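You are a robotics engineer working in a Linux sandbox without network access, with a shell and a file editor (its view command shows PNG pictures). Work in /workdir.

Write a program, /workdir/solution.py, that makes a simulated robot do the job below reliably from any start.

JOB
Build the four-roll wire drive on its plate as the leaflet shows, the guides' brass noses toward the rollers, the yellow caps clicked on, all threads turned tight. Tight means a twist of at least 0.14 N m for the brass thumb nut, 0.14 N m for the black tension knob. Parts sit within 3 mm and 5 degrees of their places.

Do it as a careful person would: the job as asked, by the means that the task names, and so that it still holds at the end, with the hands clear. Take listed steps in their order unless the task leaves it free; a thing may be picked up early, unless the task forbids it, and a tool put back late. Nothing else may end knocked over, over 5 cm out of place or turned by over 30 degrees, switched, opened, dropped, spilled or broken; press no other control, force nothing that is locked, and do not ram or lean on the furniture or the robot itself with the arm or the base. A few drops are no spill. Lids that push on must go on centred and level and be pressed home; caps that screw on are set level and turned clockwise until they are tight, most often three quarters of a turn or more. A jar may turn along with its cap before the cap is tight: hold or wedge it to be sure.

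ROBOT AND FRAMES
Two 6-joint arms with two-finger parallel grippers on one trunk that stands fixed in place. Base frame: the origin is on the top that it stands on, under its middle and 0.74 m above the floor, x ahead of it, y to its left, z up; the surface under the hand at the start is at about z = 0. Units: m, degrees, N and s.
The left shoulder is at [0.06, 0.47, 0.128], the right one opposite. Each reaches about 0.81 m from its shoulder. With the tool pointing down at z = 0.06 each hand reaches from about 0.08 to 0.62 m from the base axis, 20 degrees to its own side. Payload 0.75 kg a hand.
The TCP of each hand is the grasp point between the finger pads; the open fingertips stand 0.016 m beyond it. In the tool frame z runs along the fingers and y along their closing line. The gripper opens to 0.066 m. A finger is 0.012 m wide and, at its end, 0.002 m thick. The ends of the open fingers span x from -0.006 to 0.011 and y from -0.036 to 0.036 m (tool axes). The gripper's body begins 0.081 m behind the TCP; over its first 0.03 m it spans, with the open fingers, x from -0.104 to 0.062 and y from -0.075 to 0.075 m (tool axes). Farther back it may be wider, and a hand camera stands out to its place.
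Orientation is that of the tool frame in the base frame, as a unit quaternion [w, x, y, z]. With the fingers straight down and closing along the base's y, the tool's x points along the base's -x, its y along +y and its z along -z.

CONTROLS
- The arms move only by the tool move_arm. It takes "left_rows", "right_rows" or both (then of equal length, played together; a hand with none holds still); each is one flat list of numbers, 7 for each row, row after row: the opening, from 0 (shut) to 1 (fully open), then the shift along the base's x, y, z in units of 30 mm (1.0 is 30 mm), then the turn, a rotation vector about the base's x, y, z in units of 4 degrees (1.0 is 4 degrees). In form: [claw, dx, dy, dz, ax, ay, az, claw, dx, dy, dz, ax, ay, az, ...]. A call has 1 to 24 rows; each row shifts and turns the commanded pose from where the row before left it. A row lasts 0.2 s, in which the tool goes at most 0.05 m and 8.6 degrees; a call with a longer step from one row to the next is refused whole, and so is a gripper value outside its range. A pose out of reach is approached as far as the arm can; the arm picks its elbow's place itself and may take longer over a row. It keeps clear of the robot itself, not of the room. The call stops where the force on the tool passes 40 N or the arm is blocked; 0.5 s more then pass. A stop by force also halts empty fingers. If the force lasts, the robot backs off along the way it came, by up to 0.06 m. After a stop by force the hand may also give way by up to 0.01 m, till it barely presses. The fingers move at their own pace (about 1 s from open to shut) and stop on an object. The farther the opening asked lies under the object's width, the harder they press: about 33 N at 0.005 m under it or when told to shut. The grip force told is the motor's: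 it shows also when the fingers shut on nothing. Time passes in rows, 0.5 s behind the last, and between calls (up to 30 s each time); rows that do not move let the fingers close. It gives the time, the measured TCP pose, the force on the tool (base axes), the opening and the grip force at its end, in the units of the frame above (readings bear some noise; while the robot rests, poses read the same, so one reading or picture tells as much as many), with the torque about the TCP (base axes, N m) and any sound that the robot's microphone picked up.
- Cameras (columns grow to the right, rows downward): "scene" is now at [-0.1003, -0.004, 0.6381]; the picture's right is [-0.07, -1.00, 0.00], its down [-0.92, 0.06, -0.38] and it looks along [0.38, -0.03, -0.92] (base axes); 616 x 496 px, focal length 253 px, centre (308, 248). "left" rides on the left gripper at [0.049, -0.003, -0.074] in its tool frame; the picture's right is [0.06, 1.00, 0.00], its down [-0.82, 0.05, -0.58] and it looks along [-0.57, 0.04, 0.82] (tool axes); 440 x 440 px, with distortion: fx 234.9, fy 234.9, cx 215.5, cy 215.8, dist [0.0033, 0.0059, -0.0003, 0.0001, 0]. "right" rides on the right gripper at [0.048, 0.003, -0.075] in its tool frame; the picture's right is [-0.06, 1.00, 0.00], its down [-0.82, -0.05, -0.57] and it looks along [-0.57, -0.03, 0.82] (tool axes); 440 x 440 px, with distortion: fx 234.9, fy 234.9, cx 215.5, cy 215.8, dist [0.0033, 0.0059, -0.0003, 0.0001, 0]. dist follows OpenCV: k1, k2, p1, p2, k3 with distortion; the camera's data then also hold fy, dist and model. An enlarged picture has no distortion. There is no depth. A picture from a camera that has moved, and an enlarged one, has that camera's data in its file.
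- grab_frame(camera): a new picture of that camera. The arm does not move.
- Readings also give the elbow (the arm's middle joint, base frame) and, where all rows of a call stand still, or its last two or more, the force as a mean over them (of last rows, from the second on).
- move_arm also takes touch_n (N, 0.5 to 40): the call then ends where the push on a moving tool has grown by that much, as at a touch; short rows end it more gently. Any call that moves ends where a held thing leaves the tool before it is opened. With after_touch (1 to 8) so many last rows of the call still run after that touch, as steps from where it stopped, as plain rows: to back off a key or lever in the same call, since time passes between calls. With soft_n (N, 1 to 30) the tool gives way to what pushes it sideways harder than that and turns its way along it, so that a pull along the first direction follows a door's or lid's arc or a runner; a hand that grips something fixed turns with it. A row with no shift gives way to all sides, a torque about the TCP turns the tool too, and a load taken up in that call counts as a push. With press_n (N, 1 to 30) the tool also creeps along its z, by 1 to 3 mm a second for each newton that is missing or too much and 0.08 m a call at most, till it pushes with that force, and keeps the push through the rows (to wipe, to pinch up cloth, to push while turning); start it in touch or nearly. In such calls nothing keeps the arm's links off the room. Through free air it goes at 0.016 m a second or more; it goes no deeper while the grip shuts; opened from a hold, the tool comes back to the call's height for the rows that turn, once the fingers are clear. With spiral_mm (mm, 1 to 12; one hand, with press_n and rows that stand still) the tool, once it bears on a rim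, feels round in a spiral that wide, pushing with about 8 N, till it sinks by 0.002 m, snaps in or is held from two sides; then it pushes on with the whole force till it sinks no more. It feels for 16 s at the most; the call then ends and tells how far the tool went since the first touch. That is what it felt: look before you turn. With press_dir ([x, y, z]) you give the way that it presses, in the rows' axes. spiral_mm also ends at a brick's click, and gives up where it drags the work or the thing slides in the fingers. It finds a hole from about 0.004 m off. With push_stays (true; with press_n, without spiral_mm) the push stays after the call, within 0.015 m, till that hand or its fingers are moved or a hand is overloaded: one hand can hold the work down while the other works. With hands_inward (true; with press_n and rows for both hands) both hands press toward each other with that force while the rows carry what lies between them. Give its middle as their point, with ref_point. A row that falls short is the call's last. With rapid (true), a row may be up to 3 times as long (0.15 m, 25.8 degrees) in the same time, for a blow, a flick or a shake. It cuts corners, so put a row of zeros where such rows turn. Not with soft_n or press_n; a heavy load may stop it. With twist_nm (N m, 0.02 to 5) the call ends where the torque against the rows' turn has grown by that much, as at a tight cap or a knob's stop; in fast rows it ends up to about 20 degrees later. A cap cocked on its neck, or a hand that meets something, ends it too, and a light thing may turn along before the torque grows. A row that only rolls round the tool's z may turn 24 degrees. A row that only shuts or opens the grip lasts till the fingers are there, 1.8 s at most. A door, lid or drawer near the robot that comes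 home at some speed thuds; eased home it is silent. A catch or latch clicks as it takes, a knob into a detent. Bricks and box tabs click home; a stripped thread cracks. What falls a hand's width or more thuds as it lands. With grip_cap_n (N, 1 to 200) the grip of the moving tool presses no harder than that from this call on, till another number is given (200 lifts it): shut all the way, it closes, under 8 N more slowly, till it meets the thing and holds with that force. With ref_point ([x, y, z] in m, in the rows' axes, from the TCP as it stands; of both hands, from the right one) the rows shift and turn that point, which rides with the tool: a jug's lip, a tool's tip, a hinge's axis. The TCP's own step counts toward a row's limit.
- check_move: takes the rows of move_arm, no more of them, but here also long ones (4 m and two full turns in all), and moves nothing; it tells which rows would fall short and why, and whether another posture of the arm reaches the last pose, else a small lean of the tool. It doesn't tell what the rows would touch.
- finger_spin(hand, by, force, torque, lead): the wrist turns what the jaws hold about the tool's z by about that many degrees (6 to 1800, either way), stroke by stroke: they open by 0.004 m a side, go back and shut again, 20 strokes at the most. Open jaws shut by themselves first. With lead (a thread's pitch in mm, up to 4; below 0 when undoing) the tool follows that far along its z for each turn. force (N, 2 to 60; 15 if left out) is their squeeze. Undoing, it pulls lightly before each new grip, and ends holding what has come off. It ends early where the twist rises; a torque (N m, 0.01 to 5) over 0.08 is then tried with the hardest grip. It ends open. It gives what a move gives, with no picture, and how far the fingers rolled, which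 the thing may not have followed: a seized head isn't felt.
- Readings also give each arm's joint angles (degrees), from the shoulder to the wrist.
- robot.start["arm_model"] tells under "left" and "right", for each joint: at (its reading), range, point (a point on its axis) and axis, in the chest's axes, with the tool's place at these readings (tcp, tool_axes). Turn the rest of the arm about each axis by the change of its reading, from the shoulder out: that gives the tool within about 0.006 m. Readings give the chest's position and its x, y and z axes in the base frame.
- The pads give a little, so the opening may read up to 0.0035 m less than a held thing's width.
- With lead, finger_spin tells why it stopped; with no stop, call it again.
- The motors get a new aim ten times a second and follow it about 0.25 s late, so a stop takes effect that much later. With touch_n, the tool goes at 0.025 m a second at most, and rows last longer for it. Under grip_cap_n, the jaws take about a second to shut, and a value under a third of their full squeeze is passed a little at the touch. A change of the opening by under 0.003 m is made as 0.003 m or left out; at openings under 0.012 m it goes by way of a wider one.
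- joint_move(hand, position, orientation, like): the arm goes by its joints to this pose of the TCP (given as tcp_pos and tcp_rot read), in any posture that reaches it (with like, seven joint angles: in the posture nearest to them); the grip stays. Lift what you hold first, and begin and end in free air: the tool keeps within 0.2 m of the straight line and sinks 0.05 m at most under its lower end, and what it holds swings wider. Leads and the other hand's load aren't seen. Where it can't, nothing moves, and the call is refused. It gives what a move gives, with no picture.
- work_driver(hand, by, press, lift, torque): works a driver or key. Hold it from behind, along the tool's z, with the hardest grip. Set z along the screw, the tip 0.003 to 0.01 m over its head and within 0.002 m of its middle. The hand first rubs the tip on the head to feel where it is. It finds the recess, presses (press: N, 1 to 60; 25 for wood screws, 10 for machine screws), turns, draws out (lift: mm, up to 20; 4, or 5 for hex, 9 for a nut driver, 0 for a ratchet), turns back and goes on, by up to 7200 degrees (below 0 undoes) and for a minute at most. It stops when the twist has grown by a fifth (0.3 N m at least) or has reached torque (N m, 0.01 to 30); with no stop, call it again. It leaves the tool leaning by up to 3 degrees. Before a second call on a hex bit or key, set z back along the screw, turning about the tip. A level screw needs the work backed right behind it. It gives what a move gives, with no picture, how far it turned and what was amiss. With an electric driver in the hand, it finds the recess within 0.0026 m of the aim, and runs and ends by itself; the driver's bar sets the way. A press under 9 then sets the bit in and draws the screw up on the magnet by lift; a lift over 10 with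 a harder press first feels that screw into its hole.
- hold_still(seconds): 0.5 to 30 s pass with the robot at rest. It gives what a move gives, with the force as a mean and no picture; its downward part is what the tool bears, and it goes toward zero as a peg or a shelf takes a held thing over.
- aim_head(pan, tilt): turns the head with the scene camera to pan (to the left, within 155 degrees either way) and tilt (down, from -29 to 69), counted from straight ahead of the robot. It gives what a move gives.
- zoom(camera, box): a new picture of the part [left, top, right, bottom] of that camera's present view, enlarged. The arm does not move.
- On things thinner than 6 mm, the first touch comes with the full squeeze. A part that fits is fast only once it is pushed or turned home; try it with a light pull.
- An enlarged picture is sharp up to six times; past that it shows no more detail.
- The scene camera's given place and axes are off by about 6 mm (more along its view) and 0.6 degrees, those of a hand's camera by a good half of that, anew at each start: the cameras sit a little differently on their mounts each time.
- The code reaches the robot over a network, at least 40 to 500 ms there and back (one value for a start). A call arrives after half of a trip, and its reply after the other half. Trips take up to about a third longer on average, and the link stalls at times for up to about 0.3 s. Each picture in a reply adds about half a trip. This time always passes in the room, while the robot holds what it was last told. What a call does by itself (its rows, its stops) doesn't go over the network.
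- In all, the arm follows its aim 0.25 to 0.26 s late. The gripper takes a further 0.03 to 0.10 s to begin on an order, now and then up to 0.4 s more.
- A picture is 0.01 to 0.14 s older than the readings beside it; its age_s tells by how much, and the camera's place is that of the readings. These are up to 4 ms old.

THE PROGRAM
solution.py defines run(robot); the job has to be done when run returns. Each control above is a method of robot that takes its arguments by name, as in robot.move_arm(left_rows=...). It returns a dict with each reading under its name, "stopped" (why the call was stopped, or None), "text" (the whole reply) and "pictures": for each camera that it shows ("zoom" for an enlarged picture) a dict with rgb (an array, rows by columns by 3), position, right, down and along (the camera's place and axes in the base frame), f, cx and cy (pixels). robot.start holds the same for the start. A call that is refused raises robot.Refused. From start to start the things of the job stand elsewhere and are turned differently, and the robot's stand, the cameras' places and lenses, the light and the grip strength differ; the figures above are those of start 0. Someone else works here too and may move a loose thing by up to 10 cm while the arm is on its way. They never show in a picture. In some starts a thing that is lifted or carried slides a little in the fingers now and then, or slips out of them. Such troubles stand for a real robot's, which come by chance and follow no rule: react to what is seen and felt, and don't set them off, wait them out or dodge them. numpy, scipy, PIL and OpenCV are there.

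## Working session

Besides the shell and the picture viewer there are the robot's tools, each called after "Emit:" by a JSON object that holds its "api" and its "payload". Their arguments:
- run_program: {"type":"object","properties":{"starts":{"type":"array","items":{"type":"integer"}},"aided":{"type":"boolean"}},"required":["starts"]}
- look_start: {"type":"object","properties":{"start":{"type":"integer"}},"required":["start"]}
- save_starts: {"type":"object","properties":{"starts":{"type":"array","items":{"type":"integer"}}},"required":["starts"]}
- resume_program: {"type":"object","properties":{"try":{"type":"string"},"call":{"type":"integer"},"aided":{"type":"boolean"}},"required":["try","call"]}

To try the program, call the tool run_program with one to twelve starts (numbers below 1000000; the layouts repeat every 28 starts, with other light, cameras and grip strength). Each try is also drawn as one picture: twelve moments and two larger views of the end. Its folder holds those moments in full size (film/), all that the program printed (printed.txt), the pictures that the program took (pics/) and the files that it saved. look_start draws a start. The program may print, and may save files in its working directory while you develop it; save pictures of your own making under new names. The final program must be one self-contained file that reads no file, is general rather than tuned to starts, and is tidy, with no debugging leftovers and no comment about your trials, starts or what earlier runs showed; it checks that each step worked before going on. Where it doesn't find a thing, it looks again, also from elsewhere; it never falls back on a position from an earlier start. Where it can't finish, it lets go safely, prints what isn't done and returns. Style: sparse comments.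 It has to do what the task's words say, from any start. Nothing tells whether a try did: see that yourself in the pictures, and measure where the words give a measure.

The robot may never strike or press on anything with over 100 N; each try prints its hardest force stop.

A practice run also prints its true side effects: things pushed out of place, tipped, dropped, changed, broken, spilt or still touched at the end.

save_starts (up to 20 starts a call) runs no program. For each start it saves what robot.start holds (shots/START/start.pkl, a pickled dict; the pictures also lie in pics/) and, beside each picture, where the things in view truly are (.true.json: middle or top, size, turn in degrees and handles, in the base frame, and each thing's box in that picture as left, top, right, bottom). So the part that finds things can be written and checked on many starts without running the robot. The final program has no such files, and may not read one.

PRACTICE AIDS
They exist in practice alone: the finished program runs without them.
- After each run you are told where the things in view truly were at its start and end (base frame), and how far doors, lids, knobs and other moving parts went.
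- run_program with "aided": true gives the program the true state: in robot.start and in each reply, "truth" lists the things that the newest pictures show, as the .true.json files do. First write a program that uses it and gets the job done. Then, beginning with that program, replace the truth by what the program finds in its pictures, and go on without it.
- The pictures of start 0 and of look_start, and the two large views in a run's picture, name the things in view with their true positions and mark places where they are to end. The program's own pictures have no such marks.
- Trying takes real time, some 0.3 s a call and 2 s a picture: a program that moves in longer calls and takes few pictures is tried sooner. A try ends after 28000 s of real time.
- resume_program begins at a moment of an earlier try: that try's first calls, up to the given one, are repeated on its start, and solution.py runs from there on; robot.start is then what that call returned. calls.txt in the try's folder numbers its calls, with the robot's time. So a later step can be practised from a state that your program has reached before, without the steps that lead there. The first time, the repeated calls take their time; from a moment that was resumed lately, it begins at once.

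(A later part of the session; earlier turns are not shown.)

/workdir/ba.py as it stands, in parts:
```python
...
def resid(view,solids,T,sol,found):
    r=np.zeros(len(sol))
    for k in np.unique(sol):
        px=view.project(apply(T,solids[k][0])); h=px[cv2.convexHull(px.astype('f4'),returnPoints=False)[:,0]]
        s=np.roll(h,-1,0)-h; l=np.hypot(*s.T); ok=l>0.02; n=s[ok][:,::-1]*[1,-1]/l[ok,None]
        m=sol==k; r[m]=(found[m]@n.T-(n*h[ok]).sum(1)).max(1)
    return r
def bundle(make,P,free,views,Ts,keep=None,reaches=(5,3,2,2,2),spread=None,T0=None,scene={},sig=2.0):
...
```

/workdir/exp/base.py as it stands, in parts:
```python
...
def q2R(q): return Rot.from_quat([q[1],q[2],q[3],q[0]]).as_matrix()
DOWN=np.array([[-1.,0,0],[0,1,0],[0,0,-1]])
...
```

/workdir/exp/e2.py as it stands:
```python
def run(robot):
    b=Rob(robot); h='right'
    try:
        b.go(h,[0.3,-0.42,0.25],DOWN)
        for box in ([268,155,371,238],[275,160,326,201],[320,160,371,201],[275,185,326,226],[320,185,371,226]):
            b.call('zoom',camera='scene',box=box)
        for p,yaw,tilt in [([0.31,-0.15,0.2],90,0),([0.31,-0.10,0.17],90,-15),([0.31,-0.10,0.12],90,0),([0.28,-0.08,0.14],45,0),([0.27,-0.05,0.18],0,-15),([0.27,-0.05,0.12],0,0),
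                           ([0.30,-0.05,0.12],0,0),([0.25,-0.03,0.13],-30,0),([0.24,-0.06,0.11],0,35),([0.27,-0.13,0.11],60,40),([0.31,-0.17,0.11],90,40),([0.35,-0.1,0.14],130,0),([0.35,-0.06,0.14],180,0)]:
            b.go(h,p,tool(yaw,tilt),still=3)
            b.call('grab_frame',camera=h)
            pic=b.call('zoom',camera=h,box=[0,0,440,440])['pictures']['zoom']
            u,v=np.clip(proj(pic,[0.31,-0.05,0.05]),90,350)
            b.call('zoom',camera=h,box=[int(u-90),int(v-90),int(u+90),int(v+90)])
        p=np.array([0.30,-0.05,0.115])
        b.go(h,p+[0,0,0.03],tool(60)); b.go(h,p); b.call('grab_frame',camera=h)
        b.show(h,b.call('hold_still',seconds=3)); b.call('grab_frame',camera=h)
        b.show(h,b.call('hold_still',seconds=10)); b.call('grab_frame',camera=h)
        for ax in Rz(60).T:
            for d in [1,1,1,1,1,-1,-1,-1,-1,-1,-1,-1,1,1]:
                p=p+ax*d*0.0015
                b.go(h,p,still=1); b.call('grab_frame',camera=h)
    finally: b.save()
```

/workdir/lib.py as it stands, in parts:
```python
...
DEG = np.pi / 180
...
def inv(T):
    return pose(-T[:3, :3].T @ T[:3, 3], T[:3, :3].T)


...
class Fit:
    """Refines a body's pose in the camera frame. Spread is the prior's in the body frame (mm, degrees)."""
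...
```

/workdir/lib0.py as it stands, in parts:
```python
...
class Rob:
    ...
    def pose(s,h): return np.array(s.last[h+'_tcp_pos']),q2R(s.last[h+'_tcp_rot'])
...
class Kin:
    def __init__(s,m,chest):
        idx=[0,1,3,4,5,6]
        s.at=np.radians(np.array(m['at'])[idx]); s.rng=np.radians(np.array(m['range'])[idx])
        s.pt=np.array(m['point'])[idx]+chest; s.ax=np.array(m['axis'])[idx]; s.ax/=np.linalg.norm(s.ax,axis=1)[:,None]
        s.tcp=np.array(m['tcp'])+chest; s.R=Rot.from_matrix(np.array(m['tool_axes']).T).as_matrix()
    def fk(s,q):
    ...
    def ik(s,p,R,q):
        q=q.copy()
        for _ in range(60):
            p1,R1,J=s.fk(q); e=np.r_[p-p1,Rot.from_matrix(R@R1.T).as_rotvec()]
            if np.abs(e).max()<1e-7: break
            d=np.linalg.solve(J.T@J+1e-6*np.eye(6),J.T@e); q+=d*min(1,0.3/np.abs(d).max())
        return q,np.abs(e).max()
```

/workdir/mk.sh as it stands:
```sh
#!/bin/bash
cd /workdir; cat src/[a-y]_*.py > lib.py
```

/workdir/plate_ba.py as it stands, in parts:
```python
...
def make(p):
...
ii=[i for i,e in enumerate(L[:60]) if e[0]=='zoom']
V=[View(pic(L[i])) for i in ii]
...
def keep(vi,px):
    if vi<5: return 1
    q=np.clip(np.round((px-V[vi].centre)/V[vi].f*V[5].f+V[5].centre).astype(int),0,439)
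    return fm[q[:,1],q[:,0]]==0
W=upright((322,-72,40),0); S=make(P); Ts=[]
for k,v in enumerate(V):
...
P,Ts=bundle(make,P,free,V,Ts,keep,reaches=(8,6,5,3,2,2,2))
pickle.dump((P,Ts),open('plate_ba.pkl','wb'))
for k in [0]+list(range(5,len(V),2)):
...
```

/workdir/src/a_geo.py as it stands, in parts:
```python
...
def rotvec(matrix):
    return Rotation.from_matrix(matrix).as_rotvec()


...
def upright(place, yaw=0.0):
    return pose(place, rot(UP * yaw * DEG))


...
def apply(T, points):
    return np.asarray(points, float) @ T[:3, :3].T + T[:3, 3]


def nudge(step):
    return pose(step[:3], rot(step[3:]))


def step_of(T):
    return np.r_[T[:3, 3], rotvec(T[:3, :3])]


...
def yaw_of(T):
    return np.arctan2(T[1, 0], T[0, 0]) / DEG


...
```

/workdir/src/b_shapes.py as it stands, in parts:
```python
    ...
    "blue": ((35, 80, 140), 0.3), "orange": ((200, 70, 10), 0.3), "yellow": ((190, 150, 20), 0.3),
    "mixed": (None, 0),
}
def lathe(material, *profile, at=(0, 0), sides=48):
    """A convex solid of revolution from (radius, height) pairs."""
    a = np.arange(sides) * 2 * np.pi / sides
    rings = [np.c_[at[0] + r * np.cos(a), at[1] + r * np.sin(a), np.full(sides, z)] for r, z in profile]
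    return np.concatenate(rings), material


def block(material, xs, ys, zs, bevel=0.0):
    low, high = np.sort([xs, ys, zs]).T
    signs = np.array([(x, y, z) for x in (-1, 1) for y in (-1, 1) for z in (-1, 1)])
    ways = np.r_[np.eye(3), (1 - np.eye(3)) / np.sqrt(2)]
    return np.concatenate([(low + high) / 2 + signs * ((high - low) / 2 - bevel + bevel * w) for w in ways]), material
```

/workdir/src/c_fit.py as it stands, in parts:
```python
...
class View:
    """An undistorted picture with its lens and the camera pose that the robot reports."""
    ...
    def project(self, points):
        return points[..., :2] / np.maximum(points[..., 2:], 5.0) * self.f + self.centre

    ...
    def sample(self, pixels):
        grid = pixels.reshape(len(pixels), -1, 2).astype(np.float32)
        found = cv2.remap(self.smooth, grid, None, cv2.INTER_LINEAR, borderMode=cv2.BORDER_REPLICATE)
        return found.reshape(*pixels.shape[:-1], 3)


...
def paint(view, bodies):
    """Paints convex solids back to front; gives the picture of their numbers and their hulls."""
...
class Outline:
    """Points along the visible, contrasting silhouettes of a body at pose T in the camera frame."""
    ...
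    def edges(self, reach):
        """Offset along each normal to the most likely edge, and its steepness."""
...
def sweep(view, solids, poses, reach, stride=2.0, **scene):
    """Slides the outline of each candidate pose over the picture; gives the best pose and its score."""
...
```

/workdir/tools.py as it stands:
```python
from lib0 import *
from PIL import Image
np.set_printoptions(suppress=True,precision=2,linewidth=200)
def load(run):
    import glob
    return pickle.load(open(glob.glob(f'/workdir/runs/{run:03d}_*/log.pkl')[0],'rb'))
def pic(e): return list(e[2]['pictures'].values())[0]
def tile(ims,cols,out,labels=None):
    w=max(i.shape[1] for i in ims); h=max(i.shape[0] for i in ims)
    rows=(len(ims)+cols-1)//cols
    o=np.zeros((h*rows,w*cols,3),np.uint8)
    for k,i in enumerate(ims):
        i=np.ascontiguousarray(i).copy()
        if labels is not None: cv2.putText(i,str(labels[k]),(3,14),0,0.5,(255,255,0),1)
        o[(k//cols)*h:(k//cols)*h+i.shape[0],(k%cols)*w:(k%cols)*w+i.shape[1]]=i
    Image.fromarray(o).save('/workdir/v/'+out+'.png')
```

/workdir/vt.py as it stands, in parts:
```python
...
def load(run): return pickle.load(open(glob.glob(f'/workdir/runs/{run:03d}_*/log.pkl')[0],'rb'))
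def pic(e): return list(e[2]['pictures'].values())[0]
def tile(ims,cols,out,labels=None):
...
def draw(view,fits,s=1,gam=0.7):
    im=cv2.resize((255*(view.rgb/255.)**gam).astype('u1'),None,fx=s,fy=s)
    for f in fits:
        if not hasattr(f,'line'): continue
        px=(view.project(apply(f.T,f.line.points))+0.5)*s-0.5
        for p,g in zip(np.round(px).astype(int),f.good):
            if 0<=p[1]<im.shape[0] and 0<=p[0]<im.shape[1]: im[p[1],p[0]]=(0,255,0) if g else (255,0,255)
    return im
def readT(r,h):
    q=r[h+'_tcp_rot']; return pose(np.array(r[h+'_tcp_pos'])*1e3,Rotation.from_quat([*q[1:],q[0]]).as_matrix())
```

View /workdir/v/a.png

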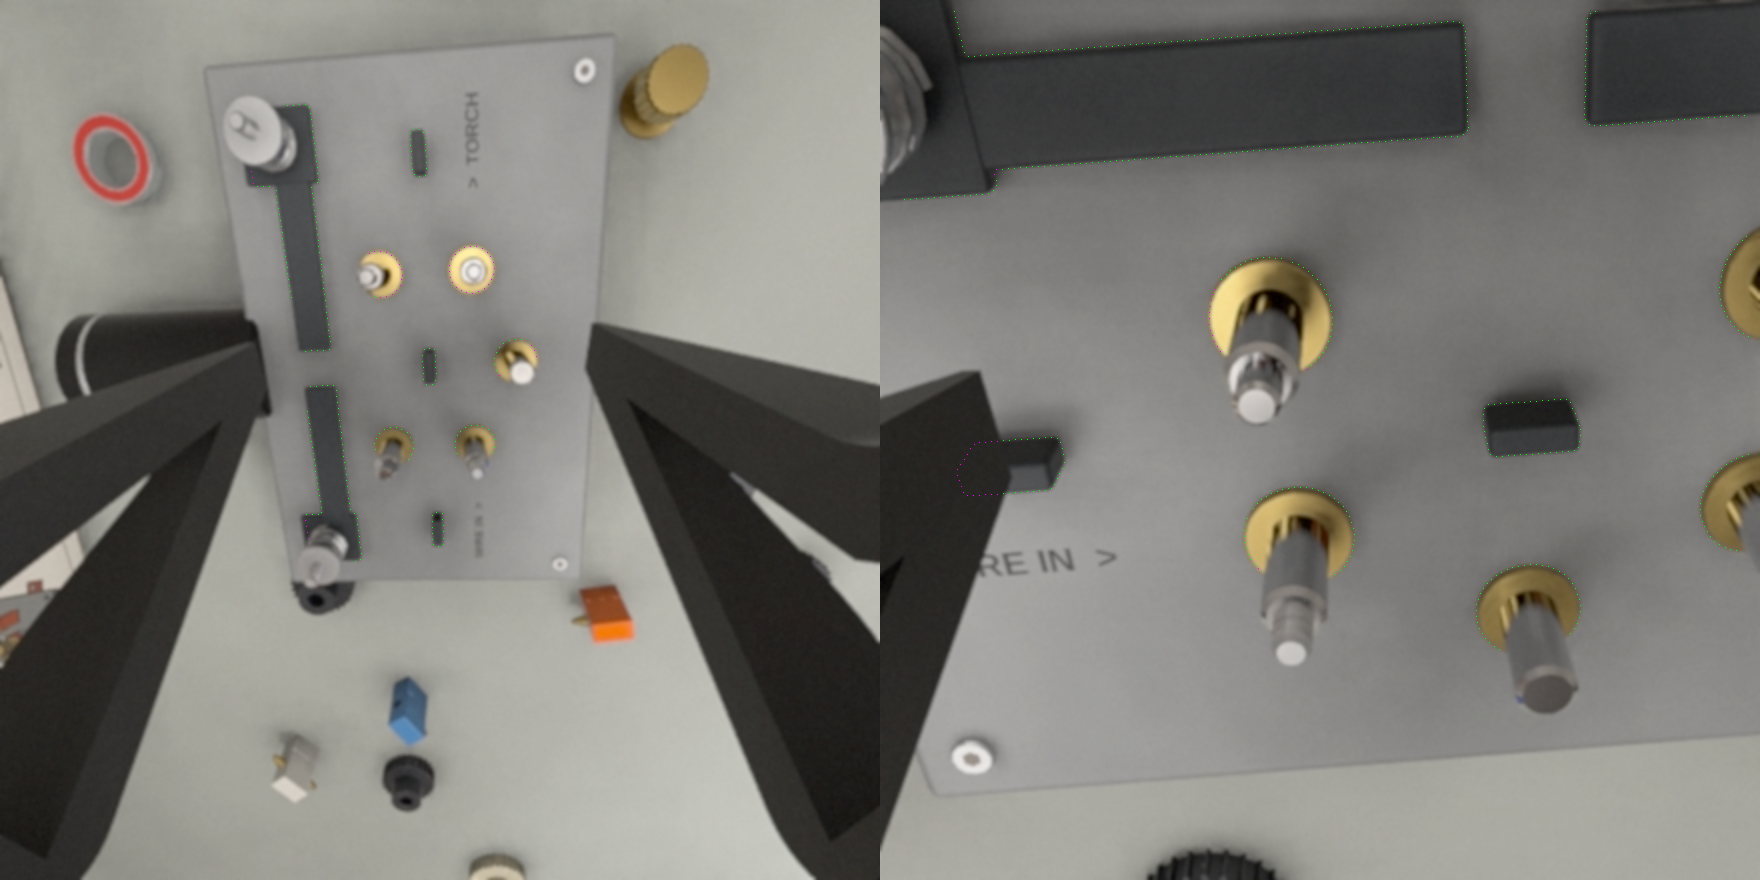

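```bash
cd /workdir && cat > t1.py <<'EOF'
from vt import *
import lib0
exec(open('plate_ba.py').read().split("W=upright")[0])
P,Ts=pickle.load(open('plate_ba.pkl','rb'))
def ray(i,u,v):
    k=ii.index(i); C=inv(Ts[k]); return C[:3,3],C[:3,:3]@np.r_[(np.array([u,v])-V[k].centre)/V[k].f,1]
def height(i,u,v,xy):
    o,d=ray(i,u,v); t=(np.array(xy)-o[:2])@d[:2]/(d[:2]@d[:2]); return (o+t*d).round(1)
def hit(i,u,v,z):
    o,d=ray(i,u,v); return (o+d*(z-o[2])/d[2]).round(1)
print('drive',height(46,227,186,(-37,0)),'FR top',height(46,57,168,(-18.75,-38)),'sh',height(46,60,125,(-18.75,-38)),'FL',height(46,233,273,(-18.75,38)),'stud',height(46,137,344,(53,86)),'washer',height(46,137,314,(53,86)),'RR',height(50,92,235,(18.75,-38)))
print(height(3,185,94,(53,86)),height(3,188,127,(53,86)),height(3,404,220,(18.75,38)),height(3,417,356,(-18.75,38)),height(6,48,136,(-37,0)))
print('corner',hit(3,73,120,0),hit(6,556,303,-1),'screw',hit(6,502,253,2),'motor',hit(3,451,108,0),hit(3,540,72,8))
S=make(P)
data=[(L[ii[k]-2][2],V[k],Ts[k]) for k in range(5,len(V),2)]
T=None
for i in range(61,len(L)):
    if L[i][0]=='grab_frame':
        p=dict(pic(L[i])); K=np.array([[p['f'],0,p['cx']-.5],[0,p['f'],p['cy']-.5],[0,0,1]]); p['rgb']=cv2.undistort(p['rgb'],K,np.array(p['dist'])); v=View(p)
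        if T is None: W=V[11].reported@Ts[11]; T,_=sweep(v,S,[inv(v.reported)@W@upright((0,0,z)) for z in(-3,0,3)],16)
        else: T=inv(v.reported)@W
        import io,contextlib
        with contextlib.redirect_stdout(io.StringIO()): T=bundle(make,P,[],[v],[T],lambda vi,px:keep(5,px),reaches=(6,4,2,2))[1][0]
        W=v.reported@T; data.append((L[i-1][2],v,T))
        X=apply(inv(W),readT(L[i-1][2],'right')[:3,3])
        if i%4==1: print(i,L[i-1][2]['right_tcp_pos'],X-np.array(L[i-1][2]['right_tcp_pos'])*1e3,rotvec(W[:3,:3])/DEG)
pickle.dump([(r,v.reported,T) for r,v,T in data],open('cal4.pkl','wb'))
EOF
python3 t1.py
cat > t2.py <<'EOF'
from vt import *
import lib0
L=load(4); st=L[0][2]; K=lib0.Kin(st['arm_model']['right'],np.array(st['chest position']))
D=pickle.load(open('cal4.pkl','rb'))
M0=inv(pose(K.tcp*1e3,K.R))@View(st['pictures']['right']).reported
print(M0)
Q=[]
for r,C,T in D:
    Tt=C@inv(M0); q=np.radians(np.array(r['right_joint angles'])[[0,1,3,4,5,6]]); Q.append(K.ik(Tt[:3,3]/1e3,Tt[:3,:3],q)[0])
def res(x,show=False):
    o=[]
    for q,(r,C,T) in list(zip(Q,D))[:14]:
        g=np.array([0,x[18]*np.sin(q[1]+.2)+x[19]*np.sin(q[1]+q[2]),x[20]*np.sin(q[1]+q[2]),0,0,0])
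        p,R,J=K.fk(q); tau=J[:3].T@[0,0,-1]/0.2; g[3]=x[21]*tau[3]; g[4]=x[22]*tau[4]
        p,R,_=K.fk(q+(x[:6]+g)*DEG)
        M=nudge(x[6:12]*[1,1,1,DEG,DEG,DEG])@M0
        E=inv(upright(x[12:15],x[15])@inv(T)@inv(M))@pose(p*1e3,R)
        o.append(step_of(E)/[1,1,1,DEG,DEG,DEG])
    if show: print(np.array(o))
    return np.r_[np.ravel(o)/0.2,x[:6]/3,x[6:9]/4,x[9:12]/.35,(x[12:16]-[322.5,-72.8,38.2,0.16])/[4,4,4,.5],x[16:]/2]
s=least_squares(res,np.r_[np.zeros(12),322,-72,40,0,np.zeros(7)]); print(s.x); res(s.x,True)
EOF
python3 t2.py
```

```text
drive [-36.9  -0.   24.2] FR top [-18.7 -38.1  32.5] sh [-18.7 -38.   22.9] FL [-18.9  38.1  31.9] stud [53.  86.  37.4] washer [53.2 85.8 23.8] RR [ 18.3 -37.9  31.4]
[53.  86.  37.6] [53.  86.  26.2] [18.8 38.1 32.4] [-18.8  37.8  33.3] [-37.    0.1  24.5]
corner [ 78.4 114.4   0. ] [ -72.2 -114.2   -1. ] screw [ -60.1 -103.     2. ] motor [76.  22.5  0. ] [78.8  0.9  8. ]
61 [0.3002, -0.0518, 0.1109] [-316.19   88.88  -47.2 ] [ 0.27  3.39 -1.28]
65 [0.299, -0.0522, 0.1093] [-315.85   88.68  -47.32] [ 0.33  3.35 -1.25]
69 [0.2993, -0.0519, 0.1106] [-316.07   88.77  -47.34] [ 0.27  3.41 -1.27]
73 [0.3004, -0.0496, 0.112] [-316.06   88.73  -47.31] [ 0.25  3.4  -1.23]
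77 [0.3012, -0.0484, 0.1123] [-316.37   88.85  -47.17] [ 0.3   3.45 -1.21]
81 [0.3004, -0.0494, 0.1098] [-316.19   88.55  -47.44] [ 0.28  3.43 -1.26]
85 [0.2992, -0.052, 0.1053] [-316.21   88.64  -47.27] [ 0.3   3.35 -1.31]
89 [0.2979, -0.0545, 0.1051] [-316.04   88.55  -47.43] [ 0.37  3.32 -1.3 ]
93 [0.2977, -0.0544, 0.1056] [-316.02   88.79  -47.21] [ 0.34  3.3  -1.29]
97 [0.2977, -0.0544, 0.1067] [-315.9    88.76  -47.26] [ 0.33  3.34 -1.3 ]
101 [0.2954, -0.0525, 0.1072] [-316.05   88.67  -47.2 ] [ 0.33  3.33 -1.27]
105 [0.2937, -0.0514, 0.1077] [-315.89   88.85  -47.38] [ 0.32  3.32 -1.29]
109 [0.2939, -0.0512, 0.108] [-316.14   88.52  -47.21] [ 0.31  3.34 -1.27]
113 [0.296, -0.0522, 0.1082] [-316.06   88.62  -47.25] [ 0.3   3.33 -1.28]
117 [0.2986, -0.0536, 0.1081] [-316.06   88.54  -47.24] [ 0.26  3.33 -1.32]
121 [0.2986, -0.0537, 0.1082] [-316.05   88.64  -47.26] [ 0.26  3.32 -1.32]
125 [0.2983, -0.0543, 0.1085] [-315.96   88.63  -47.32] [ 0.31  3.34 -1.3 ]
129 [0.2979, -0.0549, 0.1109] [-315.92   88.56  -47.13] [ 0.29  3.3  -1.27]
133 [0.2985, -0.0538, 0.1137] [-315.87   88.56  -47.28] [ 0.27  3.3  -1.25]
137 [0.2992, -0.0523, 0.1138] [-316.     88.52  -47.17] [ 0.27  3.36 -1.25]
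141 [0.2998, -0.0511, 0.113] [-316.16   88.59  -47.3 ] [ 0.28  3.38 -1.25]
145 [0.2994, -0.0516, 0.1104] [-316.03   88.62  -47.39] [ 0.26  3.32 -1.3 ]
149 [0.2993, -0.0523, 0.1101] [-316.1    88.53  -47.13] [ 0.28  3.36 -1.26]
[[ -0.06  -0.82  -0.57  47.52]
 [  1.    -0.05  -0.03   3.09]
 [ -0.    -0.57   0.82 -74.27]
 [  0.     0.     0.     1.  ]]
[  1.28   0.75  -0.    -3.15  -1.48   0.33  -2.29   1.38   4.27  -0.08   0.05   0.   319.56 -80.44  40.32   0.35   0.    -0.     0.1   -0.28  -0.36   0.04   0.02]
[[ 0.72 -0.22  0.23 -0.04 -0.38 -0.07]
 [ 0.41 -0.2  -0.07 -0.23 -0.27 -0.16]
 [ 0.04 -0.3  -0.13 -0.16 -0.14 -0.08]
 [-0.12  0.16 -0.18  0.06  0.04 -0.02]
 [-0.27  0.24  0.04  0.04  0.19  0.01]
 [-0.02  0.09 -0.07  0.04  0.05  0.08]
 [ 0.12  0.06  0.19  0.03  0.09  0.  ]
 [ 0.13 -0.24  0.13  0.01 -0.06 -0.11]
 [-0.04  0.14 -0.19  0.09  0.13 -0.01]
 [-0.04  0.04 -0.08  0.15  0.19  0.08]
 [ 0.13  0.06  0.13 -0.15 -0.    0.19]
 [-0.67 -0.06 -0.22  0.03  0.12  0.01]
 [-0.15  0.2   0.19  0.22 -0.16  0.03]
 [-0.24  0.02  0.01 -0.07  0.19  0.05]]
```

```bash
cd /workdir && cat > t3.py <<'EOF'
from tools import *
L=load(4); h='right'
st=L[0][2]; K=Kin(st['arm_model'][h],np.array(st['chest position']))
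R0=q2R(st[h+'_tcp_rot']).T@DOWN
E=[];TT=[]
for i,(n,k,r) in enumerate(L):
    if h+'_tcp_pos' in r and i>0:
        if 'cmd' in r: c=r['cmd']
        q=np.radians(np.array(r[h+'_joint angles'])[[0,1,3,4,5,6]])
        qc,_=K.ik(c[1],c[2]@R0,q); J=K.fk(q)[2]
        tau=J.T@np.r_[r[h+'_ft_force'],r[h+'_moment']]
        if i<62: print(i,np.degrees(qc).round(0),np.degrees(q-qc),tau)
        E.append(q-qc);TT.append(tau)
E=np.array(E);TT=np.array(TT)
for j in range(6):
  for s in (slice(0,16),slice(16,None)):
    a=np.polyfit(E[s,j],TT[s,j],1); print(j,a,np.std(TT[s,j]-np.polyval(a,E[s,j])).round(3),end=' | ')
  print()
EOF
python3 t3.py
```

```text
1 [ 11. -22. 108.   1.  93.  12.] [ 0.26  1.11 -1.31  0.1   1.3   0.15] [ 0.05 -0.1  -1.07  0.02 -0.66  0.02]
7 [ 51.   9.  84.   1.  87. -38.] [-0.57  0.28  0.08  0.22  0.8  -0.19] [0.13 0.1  1.2  0.06 0.83 0.06]
11 [ 59.  27.  64.  -7. 101. -31.] [-0.12  0.23  0.14  0.18  0.71 -0.36] [-0.18  0.29  1.62  0.05  1.16 -0.05]
15 [ 55.  19.  85.   1.  76. -35.] [ 0.12  1.29 -0.46 -0.1   1.21 -0.09] [ 0.09  0.01 -1.58 -0.04 -1.15  0.  ]
19 [60. 18. 83.  0. 78. 15.] [-0.39  1.45  0.03  0.16  1.15 -0.68] [ 0.22  0.72  0.39  0.11 -0.09 -0.05]
23 [58. 27. 61. 12. 98. 60.] [ 0.17  0.46 -0.03 -0.07  0.91 -0.32] [ 0.83  0.61  1.73  0.09  1.17 -0.05]
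27 [64. 23. 79. -0. 77. 64.] [-0.25  1.48 -0.52  0.29  1.05 -0.83] [-0.38  0.16 -1.53 -0.09 -1.25  0.01]
31 [60. 26. 74. -0. 79. 61.] [-0.14  0.33  0.06  0.23  1.05 -0.29] [0.04 0.43 1.65 0.01 1.07 0.  ]
35 [67. 25. 74. -1. 81. 97.] [-0.25  1.07  0.68  0.16  0.63 -0.48] [-0.45  1.14  0.48 -0.21 -0.21 -0.06]
39 [ 81.  16.  99. -40.  64.  99.] [-0.03  1.33 -0.6   0.8   0.97 -0.97] [ 0.39  0.1  -1.47 -0.27 -1.   -0.03]
43 [ 57.  -7. 132.  11.  14. -13.] [ 0.03  0.3  -0.15  0.46  1.42 -0.59] [ 0.24  0.29 -0.66  0.08 -0.31  0.04]
47 [ 34.  -1. 125.  52.  44. -91.] [ 0.05 -0.64  0.74 -0.68  0.69  0.79] [0.5  0.01 0.3  0.05 0.29 0.02]
51 [ 51.  24.  74.   1.  83. -78.] [ 0.01  0.3  -0.08 -0.1   1.19  0.56] [-0.17  0.99  2.19 -0.05  1.25  0.07]
55 [  55.   31.   62.    0.   88. -125.] [-0.1   0.38 -0.1  -0.12  1.07  0.23] [0.16 0.63 1.79 0.1  1.24 0.03]
59 [60. 25. 70.  1. 84.  0.] [-0.28  1.75 -0.62  0.21  0.95 -0.48] [-0.19 -0.19 -1.84 -0.08 -1.41 -0.06]
60 [60. 26. 75.  1. 78.  0.] [-0.18  0.63 -0.33  0.2   0.78 -0.42] [-0.76 -0.87 -1.3  -0.28 -0.62  0.  ]
0 [39.12  0.11] 0.348 | 0 [4.97 0.01] 0.248 | 
1 [-3.71  0.32] 0.473 | 1 [-12.08   0.29] 0.518 | 
2 [97.01  0.38] 1.145 | 2 [129.03  -0.37] 0.483 | 
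3 [-9.86 -0.01] 0.112 | 3 [15.31 -0.03] 0.097 | 
4 [-46.66   0.83] 0.936 | 4 [-129.37    1.55] 0.486 | 
5 [2.69 0.01] 0.035 | 5 [8.72 0.04] 0.026 | 
```

```bash
cd /workdir && cat > t4.py <<'EOF'
from vt import *
import json
exec(open('plate_ba.py').read().split("L=load")[0])
P,_=pickle.load(open('plate_ba.pkl','rb')); S=make(P)
ims=[];allp=[]
for k in range(14):
    s=pickle.load(open(f'shots/{k}/start.pkl','rb')); v=View(s['pictures']['scene']); C=inv(v.reported)
    c=[sweep(v,S,[C@upright((x,y,40),a) for a in(-10,0,10)],10,1.0,gap=1.0) for x in(260,310,360) for y in range(-125,126,50)]
    T=max(c,key=lambda a:a[1])[0]; W=v.reported@T; o=v.reported[:3,3]; W[:3,3]=o+(W[:3,3]-o)*(40-o[2])/(W[2,3]-o[2])
    f=Fit(v,S,C@W,[20,20,.1,.01,.01,10],(3,2,2,1.5),gap=1.0,spacing=1.0); W=v.reported@f.T
    print(k,W[:3,3],round(yaw_of(W),1),round(f.support,2))
    X,Y=np.meshgrid(np.arange(750,-100,-2.5),np.arange(700,-700,-2.5),indexing='ij')
    im=v.sample(v.project(apply(C,np.stack([X,Y,0*X],-1)))).astype('u1')
    for x in range(0,800,100): im[int((750-x)/2.5),::6]=(255,255,0)
    im[::6,280]=(255,255,0)
    ims.append(im)
    for t in json.load(open(f'shots/{k}/pics/000_scene.true.json'))['things']: allp.append((k,t['name'],*t['centre'][:2],*apply(inv(W),np.array(t['centre'])*1e3)[:2]))
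tile(ims[:12],3,'a')
A=np.array([a[2:] for a in allp]); print(A.min(0),A.max(0))
d=np.minimum(np.hypot(A[:,0]-.06,A[:,1]-.47),np.hypot(A[:,0]-.06,A[:,1]+.47)); print(np.sort(d)[[0,1,2,-3,-2,-1]], np.sort(np.hypot(A[:,0],A[:,1]))[:8])
print(np.sort(np.hypot(np.maximum(0,np.abs(A[:,2]-3)-75),np.maximum(0,np.abs(A[:,3])-114)))[:20])
print([round(min(np.hypot(a[2]-b[2],a[3]-b[3]) for a in allp for b in allp if a[0]==k==b[0] and a is not b),3) for k in range(14)])
EOF
python3 t4.py
```

```text
0 [321.21 -72.61  40.  ] -0.1 1.0
1 [322.39 118.14  40.  ] 0.2 0.95
2 [261.32  95.59  40.  ] -10.7 0.38
3 [272.46  12.11  40.  ] 0.7 0.96
4 [329.07 -34.29  40.  ] 0.1 0.98
5 [260.21  21.77  40.  ] 0.3 1.0
6 [315.66 -24.14  40.  ] 0.1 1.0
7 [323.71 119.65  40.  ] 0.1 0.98
8 [309.19  68.67  40.  ] 0.3 1.0
9 [310.05  64.89  40.  ] 0.6 0.98
10 [260.73  29.63  40.  ] -0.1 0.98
11 [259.93 -88.53  40.  ] -1.1 1.0
12 [265.74 -80.27  40.  ] 0.1 1.0
13 [332.1   31.48  40.  ] 0.1 0.92
[  -0.01   -0.5  -252.8  -451.72] [  0.58   0.56 258.96 492.2 ]
[0.12 0.14 0.14 0.59 0.6  0.62] [0.1  0.11 0.12 0.12 0.12 0.13 0.13 0.14]
[ 0.   11.97 13.44 14.43 20.11 21.73 24.77 27.85 29.58 29.95 32.01 34.18 34.36 35.5  37.73 38.23 39.09 39.6  40.21 40.99]
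[np.float64(0.069), np.float64(0.057), np.float64(0.066), np.float64(0.064), np.float64(0.067), np.float64(0.046), np.float64(0.049), np.float64(0.072), np.float64(0.068), np.float64(0.067), np.float64(0.055), np.float64(0.059), np.float64(0.081), np.float64(0.07)]
```

View /workdir/v/a.png

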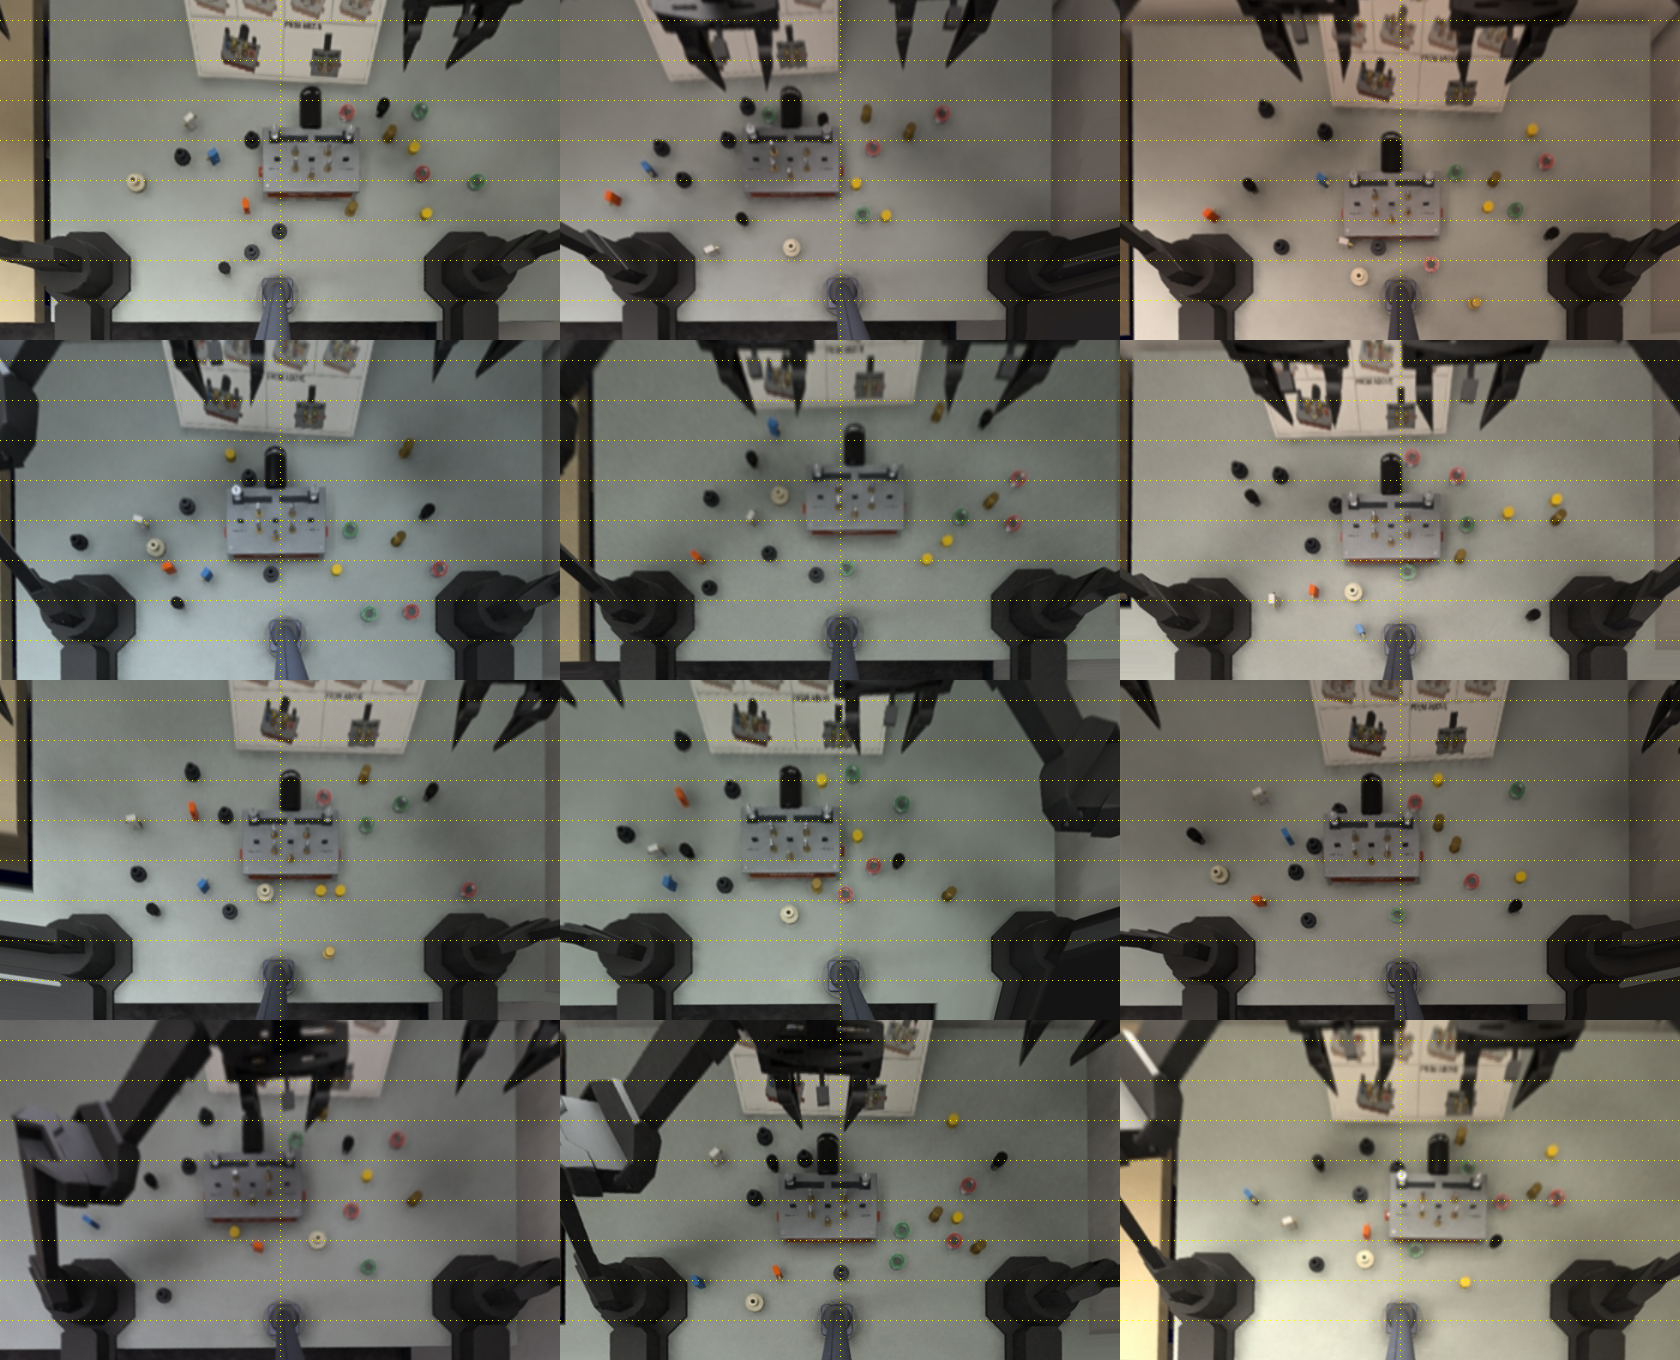

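```bash
cd /workdir && cat > t5.py <<'EOF'
from ba import *
L=load(5); st=L[0][2]
def fingers(p,w):
    S=[]
    for s in(-1,1):
        c=[(x,y,16) for x in(p['x0'],p['x1']) for y in(p['y0'],p['y1'])]+[(x,y,-35) for x in(p['xa'],p['xb']) for y in(p['ya'],p['yb'])]
        S.append(((np.array(c)+[0,w/2,0])*[1,s,1],'black'))
    for s in(-1,1):
        c=[(x,y,z) for x,z in((-18,-25),(25,-25),(-31,-76),(-16,-84),(41,-58),(42,-66)) for y in(1,22)]
        S.append(((np.array(c)+[0,w/2,0])*[1,s,1],'mixed'))
    return S
P=dict(x0=-5,x1=6,y0=0,y1=2,xa=-19,xb=26,ya=1.5,yb=19)
keys=list(P); D=[]
for hi,(h,ii) in enumerate((('left',(4,7,10,13)),('right',(20,23,26,29)))):
    m=st['arm_model'][h]; M0=inv(pose((np.array(m['tcp'])+st['chest position'])*1e3,np.array(m['tool_axes']).T))@View(st['pictures'][h]).reported
    for i,c in zip(ii,(1,.7,.4,.2)):
        for j in(0,1): D.append((hi,M0,View(pic(L[i+j])),66*c))
x=np.r_[list(P.values()),-10,0,0,-2.3,1.4,4,np.zeros(6)]
def TT(x,hi,M0): return inv(pose(x[8+3*hi:11+3*hi])@M0@nudge(np.r_[0,0,0,x[14+3*hi:17+3*hi]*DEG]))
for reach in(20,12,8,5,3,2,2):
    obs=[]
    for hi,M0,v,w in D:
        l=Outline(v,fingers(dict(zip(keys,x)),w),TT(x,hi,M0)); off,s=l.edges(reach); obs.append((l.solid,l.pixels+l.normals*off[:,None],np.clip((s-1)/8,0,1)))
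    f=lambda x:np.concatenate([resid(v,fingers(dict(zip(keys,x)),w),TT(x,hi,M0),o[0],o[1])*o[2] for (hi,M0,v,w),o in zip(D,obs)]+[[(x[11]+2.29)*100],x[14:]*5])
    s=least_squares(f,x,loss='cauchy',f_scale=reach/3,diff_step=1e-3,max_nfev=10); x=s.x
print(x,np.median(abs(s.fun)))
ims=[]
for k in(2,5,12,13):
    hi,M0,v,w=D[k]; S=fingers(dict(zip(keys,x)),w); T=TT(x,hi,M0)
    im=draw(v,[Fit(v,S,T,[1e-3]*6,(2,))]); n,_=paint(v,[(S,T)]); im[...,2][n>2]+=40; ims.append(im)
tile(ims,4,'a')
EOF
time python3 t5.py
```

```text
[ -1.68   8.27  -0.26   1.3  -19.71  18.4    4.74  24.03  -7.39  -1.22  -1.1   -2.29   1.42   4.34   0.03   0.08   0.11  -0.07  -0.16   0.1 ] 0.18553189731915154
real	0m4.007s
user	0m6.126s
sys	0m0.220s
```

View /workdir/v/a.png

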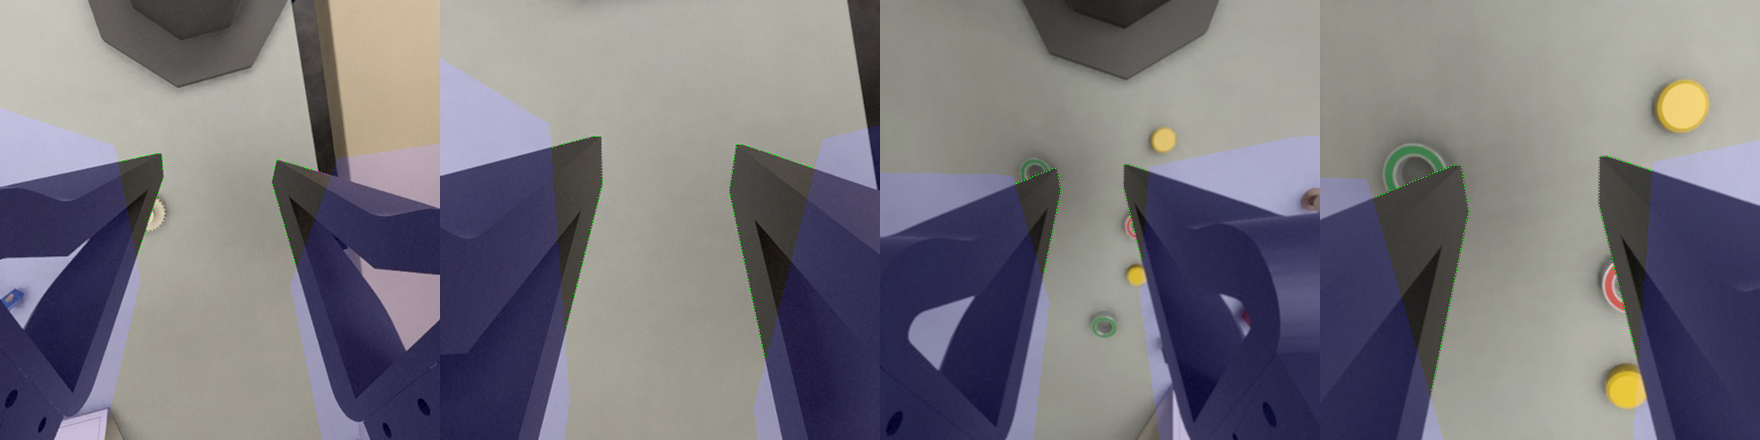

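```bash
cd /workdir && cat >> src/b_shapes.py <<'EOF'
def teeth(material, count, *sections):
    """Ribs round the z axis from (radius, half width, low, high) sections."""
    rib = np.array([(r, side * half, z) for r, half, *zs in sections for side in (-1, 1) for z in zs])
    return [(apply(upright((0, 0, 0), 360 * k / count), rib), material) for k in range(count)]


def fingers(opening):
    """Both fingers in the tool frame."""
    tip = [(x, y, 16) for x in (-1.68, 8.27) for y in (-0.26, 1.3)]
    waist = [(x, y, -35) for x in (-19.7, 18.4) for y in (4.74, 24.0)]
    root = [(x, y, z) for x, z in ((-34, -74), (-16, -82), (37, -60), (38, -68)) for y in (7, 30)]
    return [((np.array(corners) + [0, opening / 2, 0]) * [1, side, 1], material)
            for corners, material in ((tip + waist, "black"), (waist + root, "mixed")) for side in (-1, 1)]


EOF
sed -i 's/    "mixed": (None, 0),/    "shade": ((120, 117, 110), 0.2), "mixed": (None, 0),/' src/b_shapes.py; ./mk.sh
cat > parts_ba.py <<'EOF'
from ba import *
def gear(mat,n):
    def make(p):
        S=[lathe(mat,(p['rr'],0),(p['rr'],p['h']))]+teeth(mat,n,(p['rr']-.5,p['w0'],0,p['h']),(p['rt'],p['w1'],0,p['h']))+[lathe(mat,(p['hr'],p['h']),(p['hr'],p['H']-.4),(p['hr']-.4,p['H']))]
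        if mat=='cream': S.append(lathe('black',(p['br'],p['H']-.6)))
        return S
    return make
def roller(mat): return lambda p:[lathe('steel',(18,0),(18,11.3),(17.3,12)),lathe(mat,(p['ro'],12)),lathe('steel',(p['ri'],12))]
def cap(p): return [lathe('yellow',(13,0.2),(13,p['h']),(p['r'],p['H']))]
def nut(p): return [lathe('brass',(13,0.2),(13,p['f'])),lathe('brass',(p['n'],2),(p['n'],18)),lathe('brass',(p['r'],p['z0']),(p['r'],p['H']-p['c']),(p['r']-p['c'],p['H']))]
def knob(p): return [lathe('black',(p['n'],0.2),(p['n'],17)),lathe('black',(p['r'],p['z0']),(p['r'],p['H']-1),(p['r']-1,p['H']))]+teeth('black',10,(p['r']-.5,p['w0'],p['z0'],p['H']-.5),(14,p['w1'],p['z0'],p['H']-p['c']))
def nose(p,s):
    c,m=lathe('brass',(p['n0'],11),(p['n1'],p['nl']),sides=12); return c[:,[2,0,1]]*[s,1,1]+[0,0,p['nz']],m
def guide(mat,ns): return lambda p:[nose(p,s) for s in ns]+([block(mat,(-11,11),(-p['w'],p['w']),(0,p['H']),p['bv'])] if mat!='white' else [block('shade',(-11,11),(-7,7),(0,32),1),block('white',(-p['l'],p['l']),(-p['w'],p['w']),(31.8,31.9),0)])
J={'cream':(gear('cream',32),dict(rr=20,rt=21.5,h=10,w0=1,w1=.4,hr=10,H=22,br=5.3),'rr h w0 w1 hr H br',11.25),
'gear':(gear('black',26),dict(rr=16.5,rt=18,h=10,w0=1,w1=.4,hr=10,H=22),'rr h w0 w1 hr H',13.85),
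'green':(roller('green'),dict(ro=17.2,ri=12),'ri',0),'red':(roller('red'),dict(ro=17.2,ri=12),'ri',0),
'cap':(cap,dict(h=11,H=13,r=11),'h H r',0),'nut':(nut,dict(f=2.5,n=7,r=11.8,z0=17,H=29,c=1),'f n r z0 H c',0),
'knob':(knob,dict(n=10,r=13,z0=16,H=32,w0=2.8,w1=.6,c=1),'n r z0 H w0 w1 c',36),
'blue':(guide('blue',[1]),dict(w=7,H=32,bv=1,n0=3.3,n1=1.5,nl=20,nz=21),'w H bv n0 n1 nl nz',124),
'orange':(guide('orange',[-1]),dict(w=7,H=32,bv=1,n0=3.3,n1=1.5,nl=20,nz=21),'w H bv n0 n1 nl nz',-172),
'white':(guide('white',[1,-1]),dict(w=6.7,l=10.7,n0=3.3,n1=1.5,nl=20,nz=21),'w l n0 n1 nz',-50)}
if __name__=='__main__':
  L=load(5); ims=[]
  for n,(make,P,free,per) in J.items():
    E=[e for e in L if e[2].get('tag',[0])[0]==n]; X=E[0][2]['tag'][2]*[1e3,1e3,0]; V=[View(pic(e)) for e in E]; Ts=[]
    for a,b in (V[:2],V[2:]):
        g=n in('blue','orange','white'); S=make(P)
        T,_=sweep(a,S,[inv(a.reported)@upright(X+[0,0,z],per if g else 0) for z in(-8,0,8)],50)
        T=Fit(a,S,T,[10,10,10,1,1,3]).T
        T,_=sweep(b,S,[pose(T[:3,3]*z)@T for z in(-.1,-.05,0,.05,.1)],16)
        fs=[Fit(b,S,T@upright((0,0,0),y),[10,10,10,3,3,5],(10,6,4,3,2)) for y in([0] if g or not per else np.arange(6)*per/6)]
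        Ts.append(max(fs,key=lambda f:f.support).T)
    print(n,end=' '); P,Ts=bundle(make,P,free.split(),V[1::2],Ts,reaches=(6,5,4,3,2,2),spread=[10,10,10,3,3,5],T0=list(Ts),sig=1)
    for v,T in zip(V[1::2],Ts):
        im=draw(v,[Fit(v,make(P),T,[1e-3]*6,(2,))]); u,w=np.clip(v.project(apply(T,[0,0,12])).astype(int),140,300); ims.append(im[w-140:w+140,u-140:u+140])
  tile(ims,7,'a')
EOF
time python3 parts_ba.py | grep -v '^ \[\|^\[\['
```

```text
cream rr=20.09(0.03) h=10.40(0.08) w0=1.53(0.05) w1=0.10(0.04) hr=10.71(0.03) H=21.73(0.07) br=4.89(0.01)
gear rr=16.56(0.01) h=8.61(0.04) w0=0.97(0.02) w1=0.37(0.01) hr=10.08(0.01) H=20.06(0.03)
green ri=12.52(0.01)
red ri=12.51(0.01)
cap h=11.43(0.08) H=13.63(0.13) r=10.86(0.11)
nut f=2.48(0.11) n=7.00(0.40) r=11.54(0.02) z0=16.95(0.05) H=28.09(0.13) c=1.14(0.13)
knob n=9.69(0.02) r=12.93(0.02) z0=16.04(0.05) H=31.25(0.04) w0=3.24(0.02) w1=0.70(0.03) c=0.71(0.03)
blue w=6.62(0.03) H=32.66(0.09) bv=0.94(0.05) n0=3.55(0.02) n1=1.44(0.02) nl=19.68(0.03) nz=20.96(0.09)
orange w=6.58(0.03) H=31.49(0.06) bv=0.99(0.04) n0=3.60(0.02) n1=1.48(0.02) nl=19.88(0.03) nz=19.77(0.05)
white w=6.56(0.01) l=10.71(0.02) n0=3.60(0.01) n1=1.40(0.01) nz=20.50(0.02)
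real	0m4.832s
user	0m4.751s
sys	0m0.206s
```

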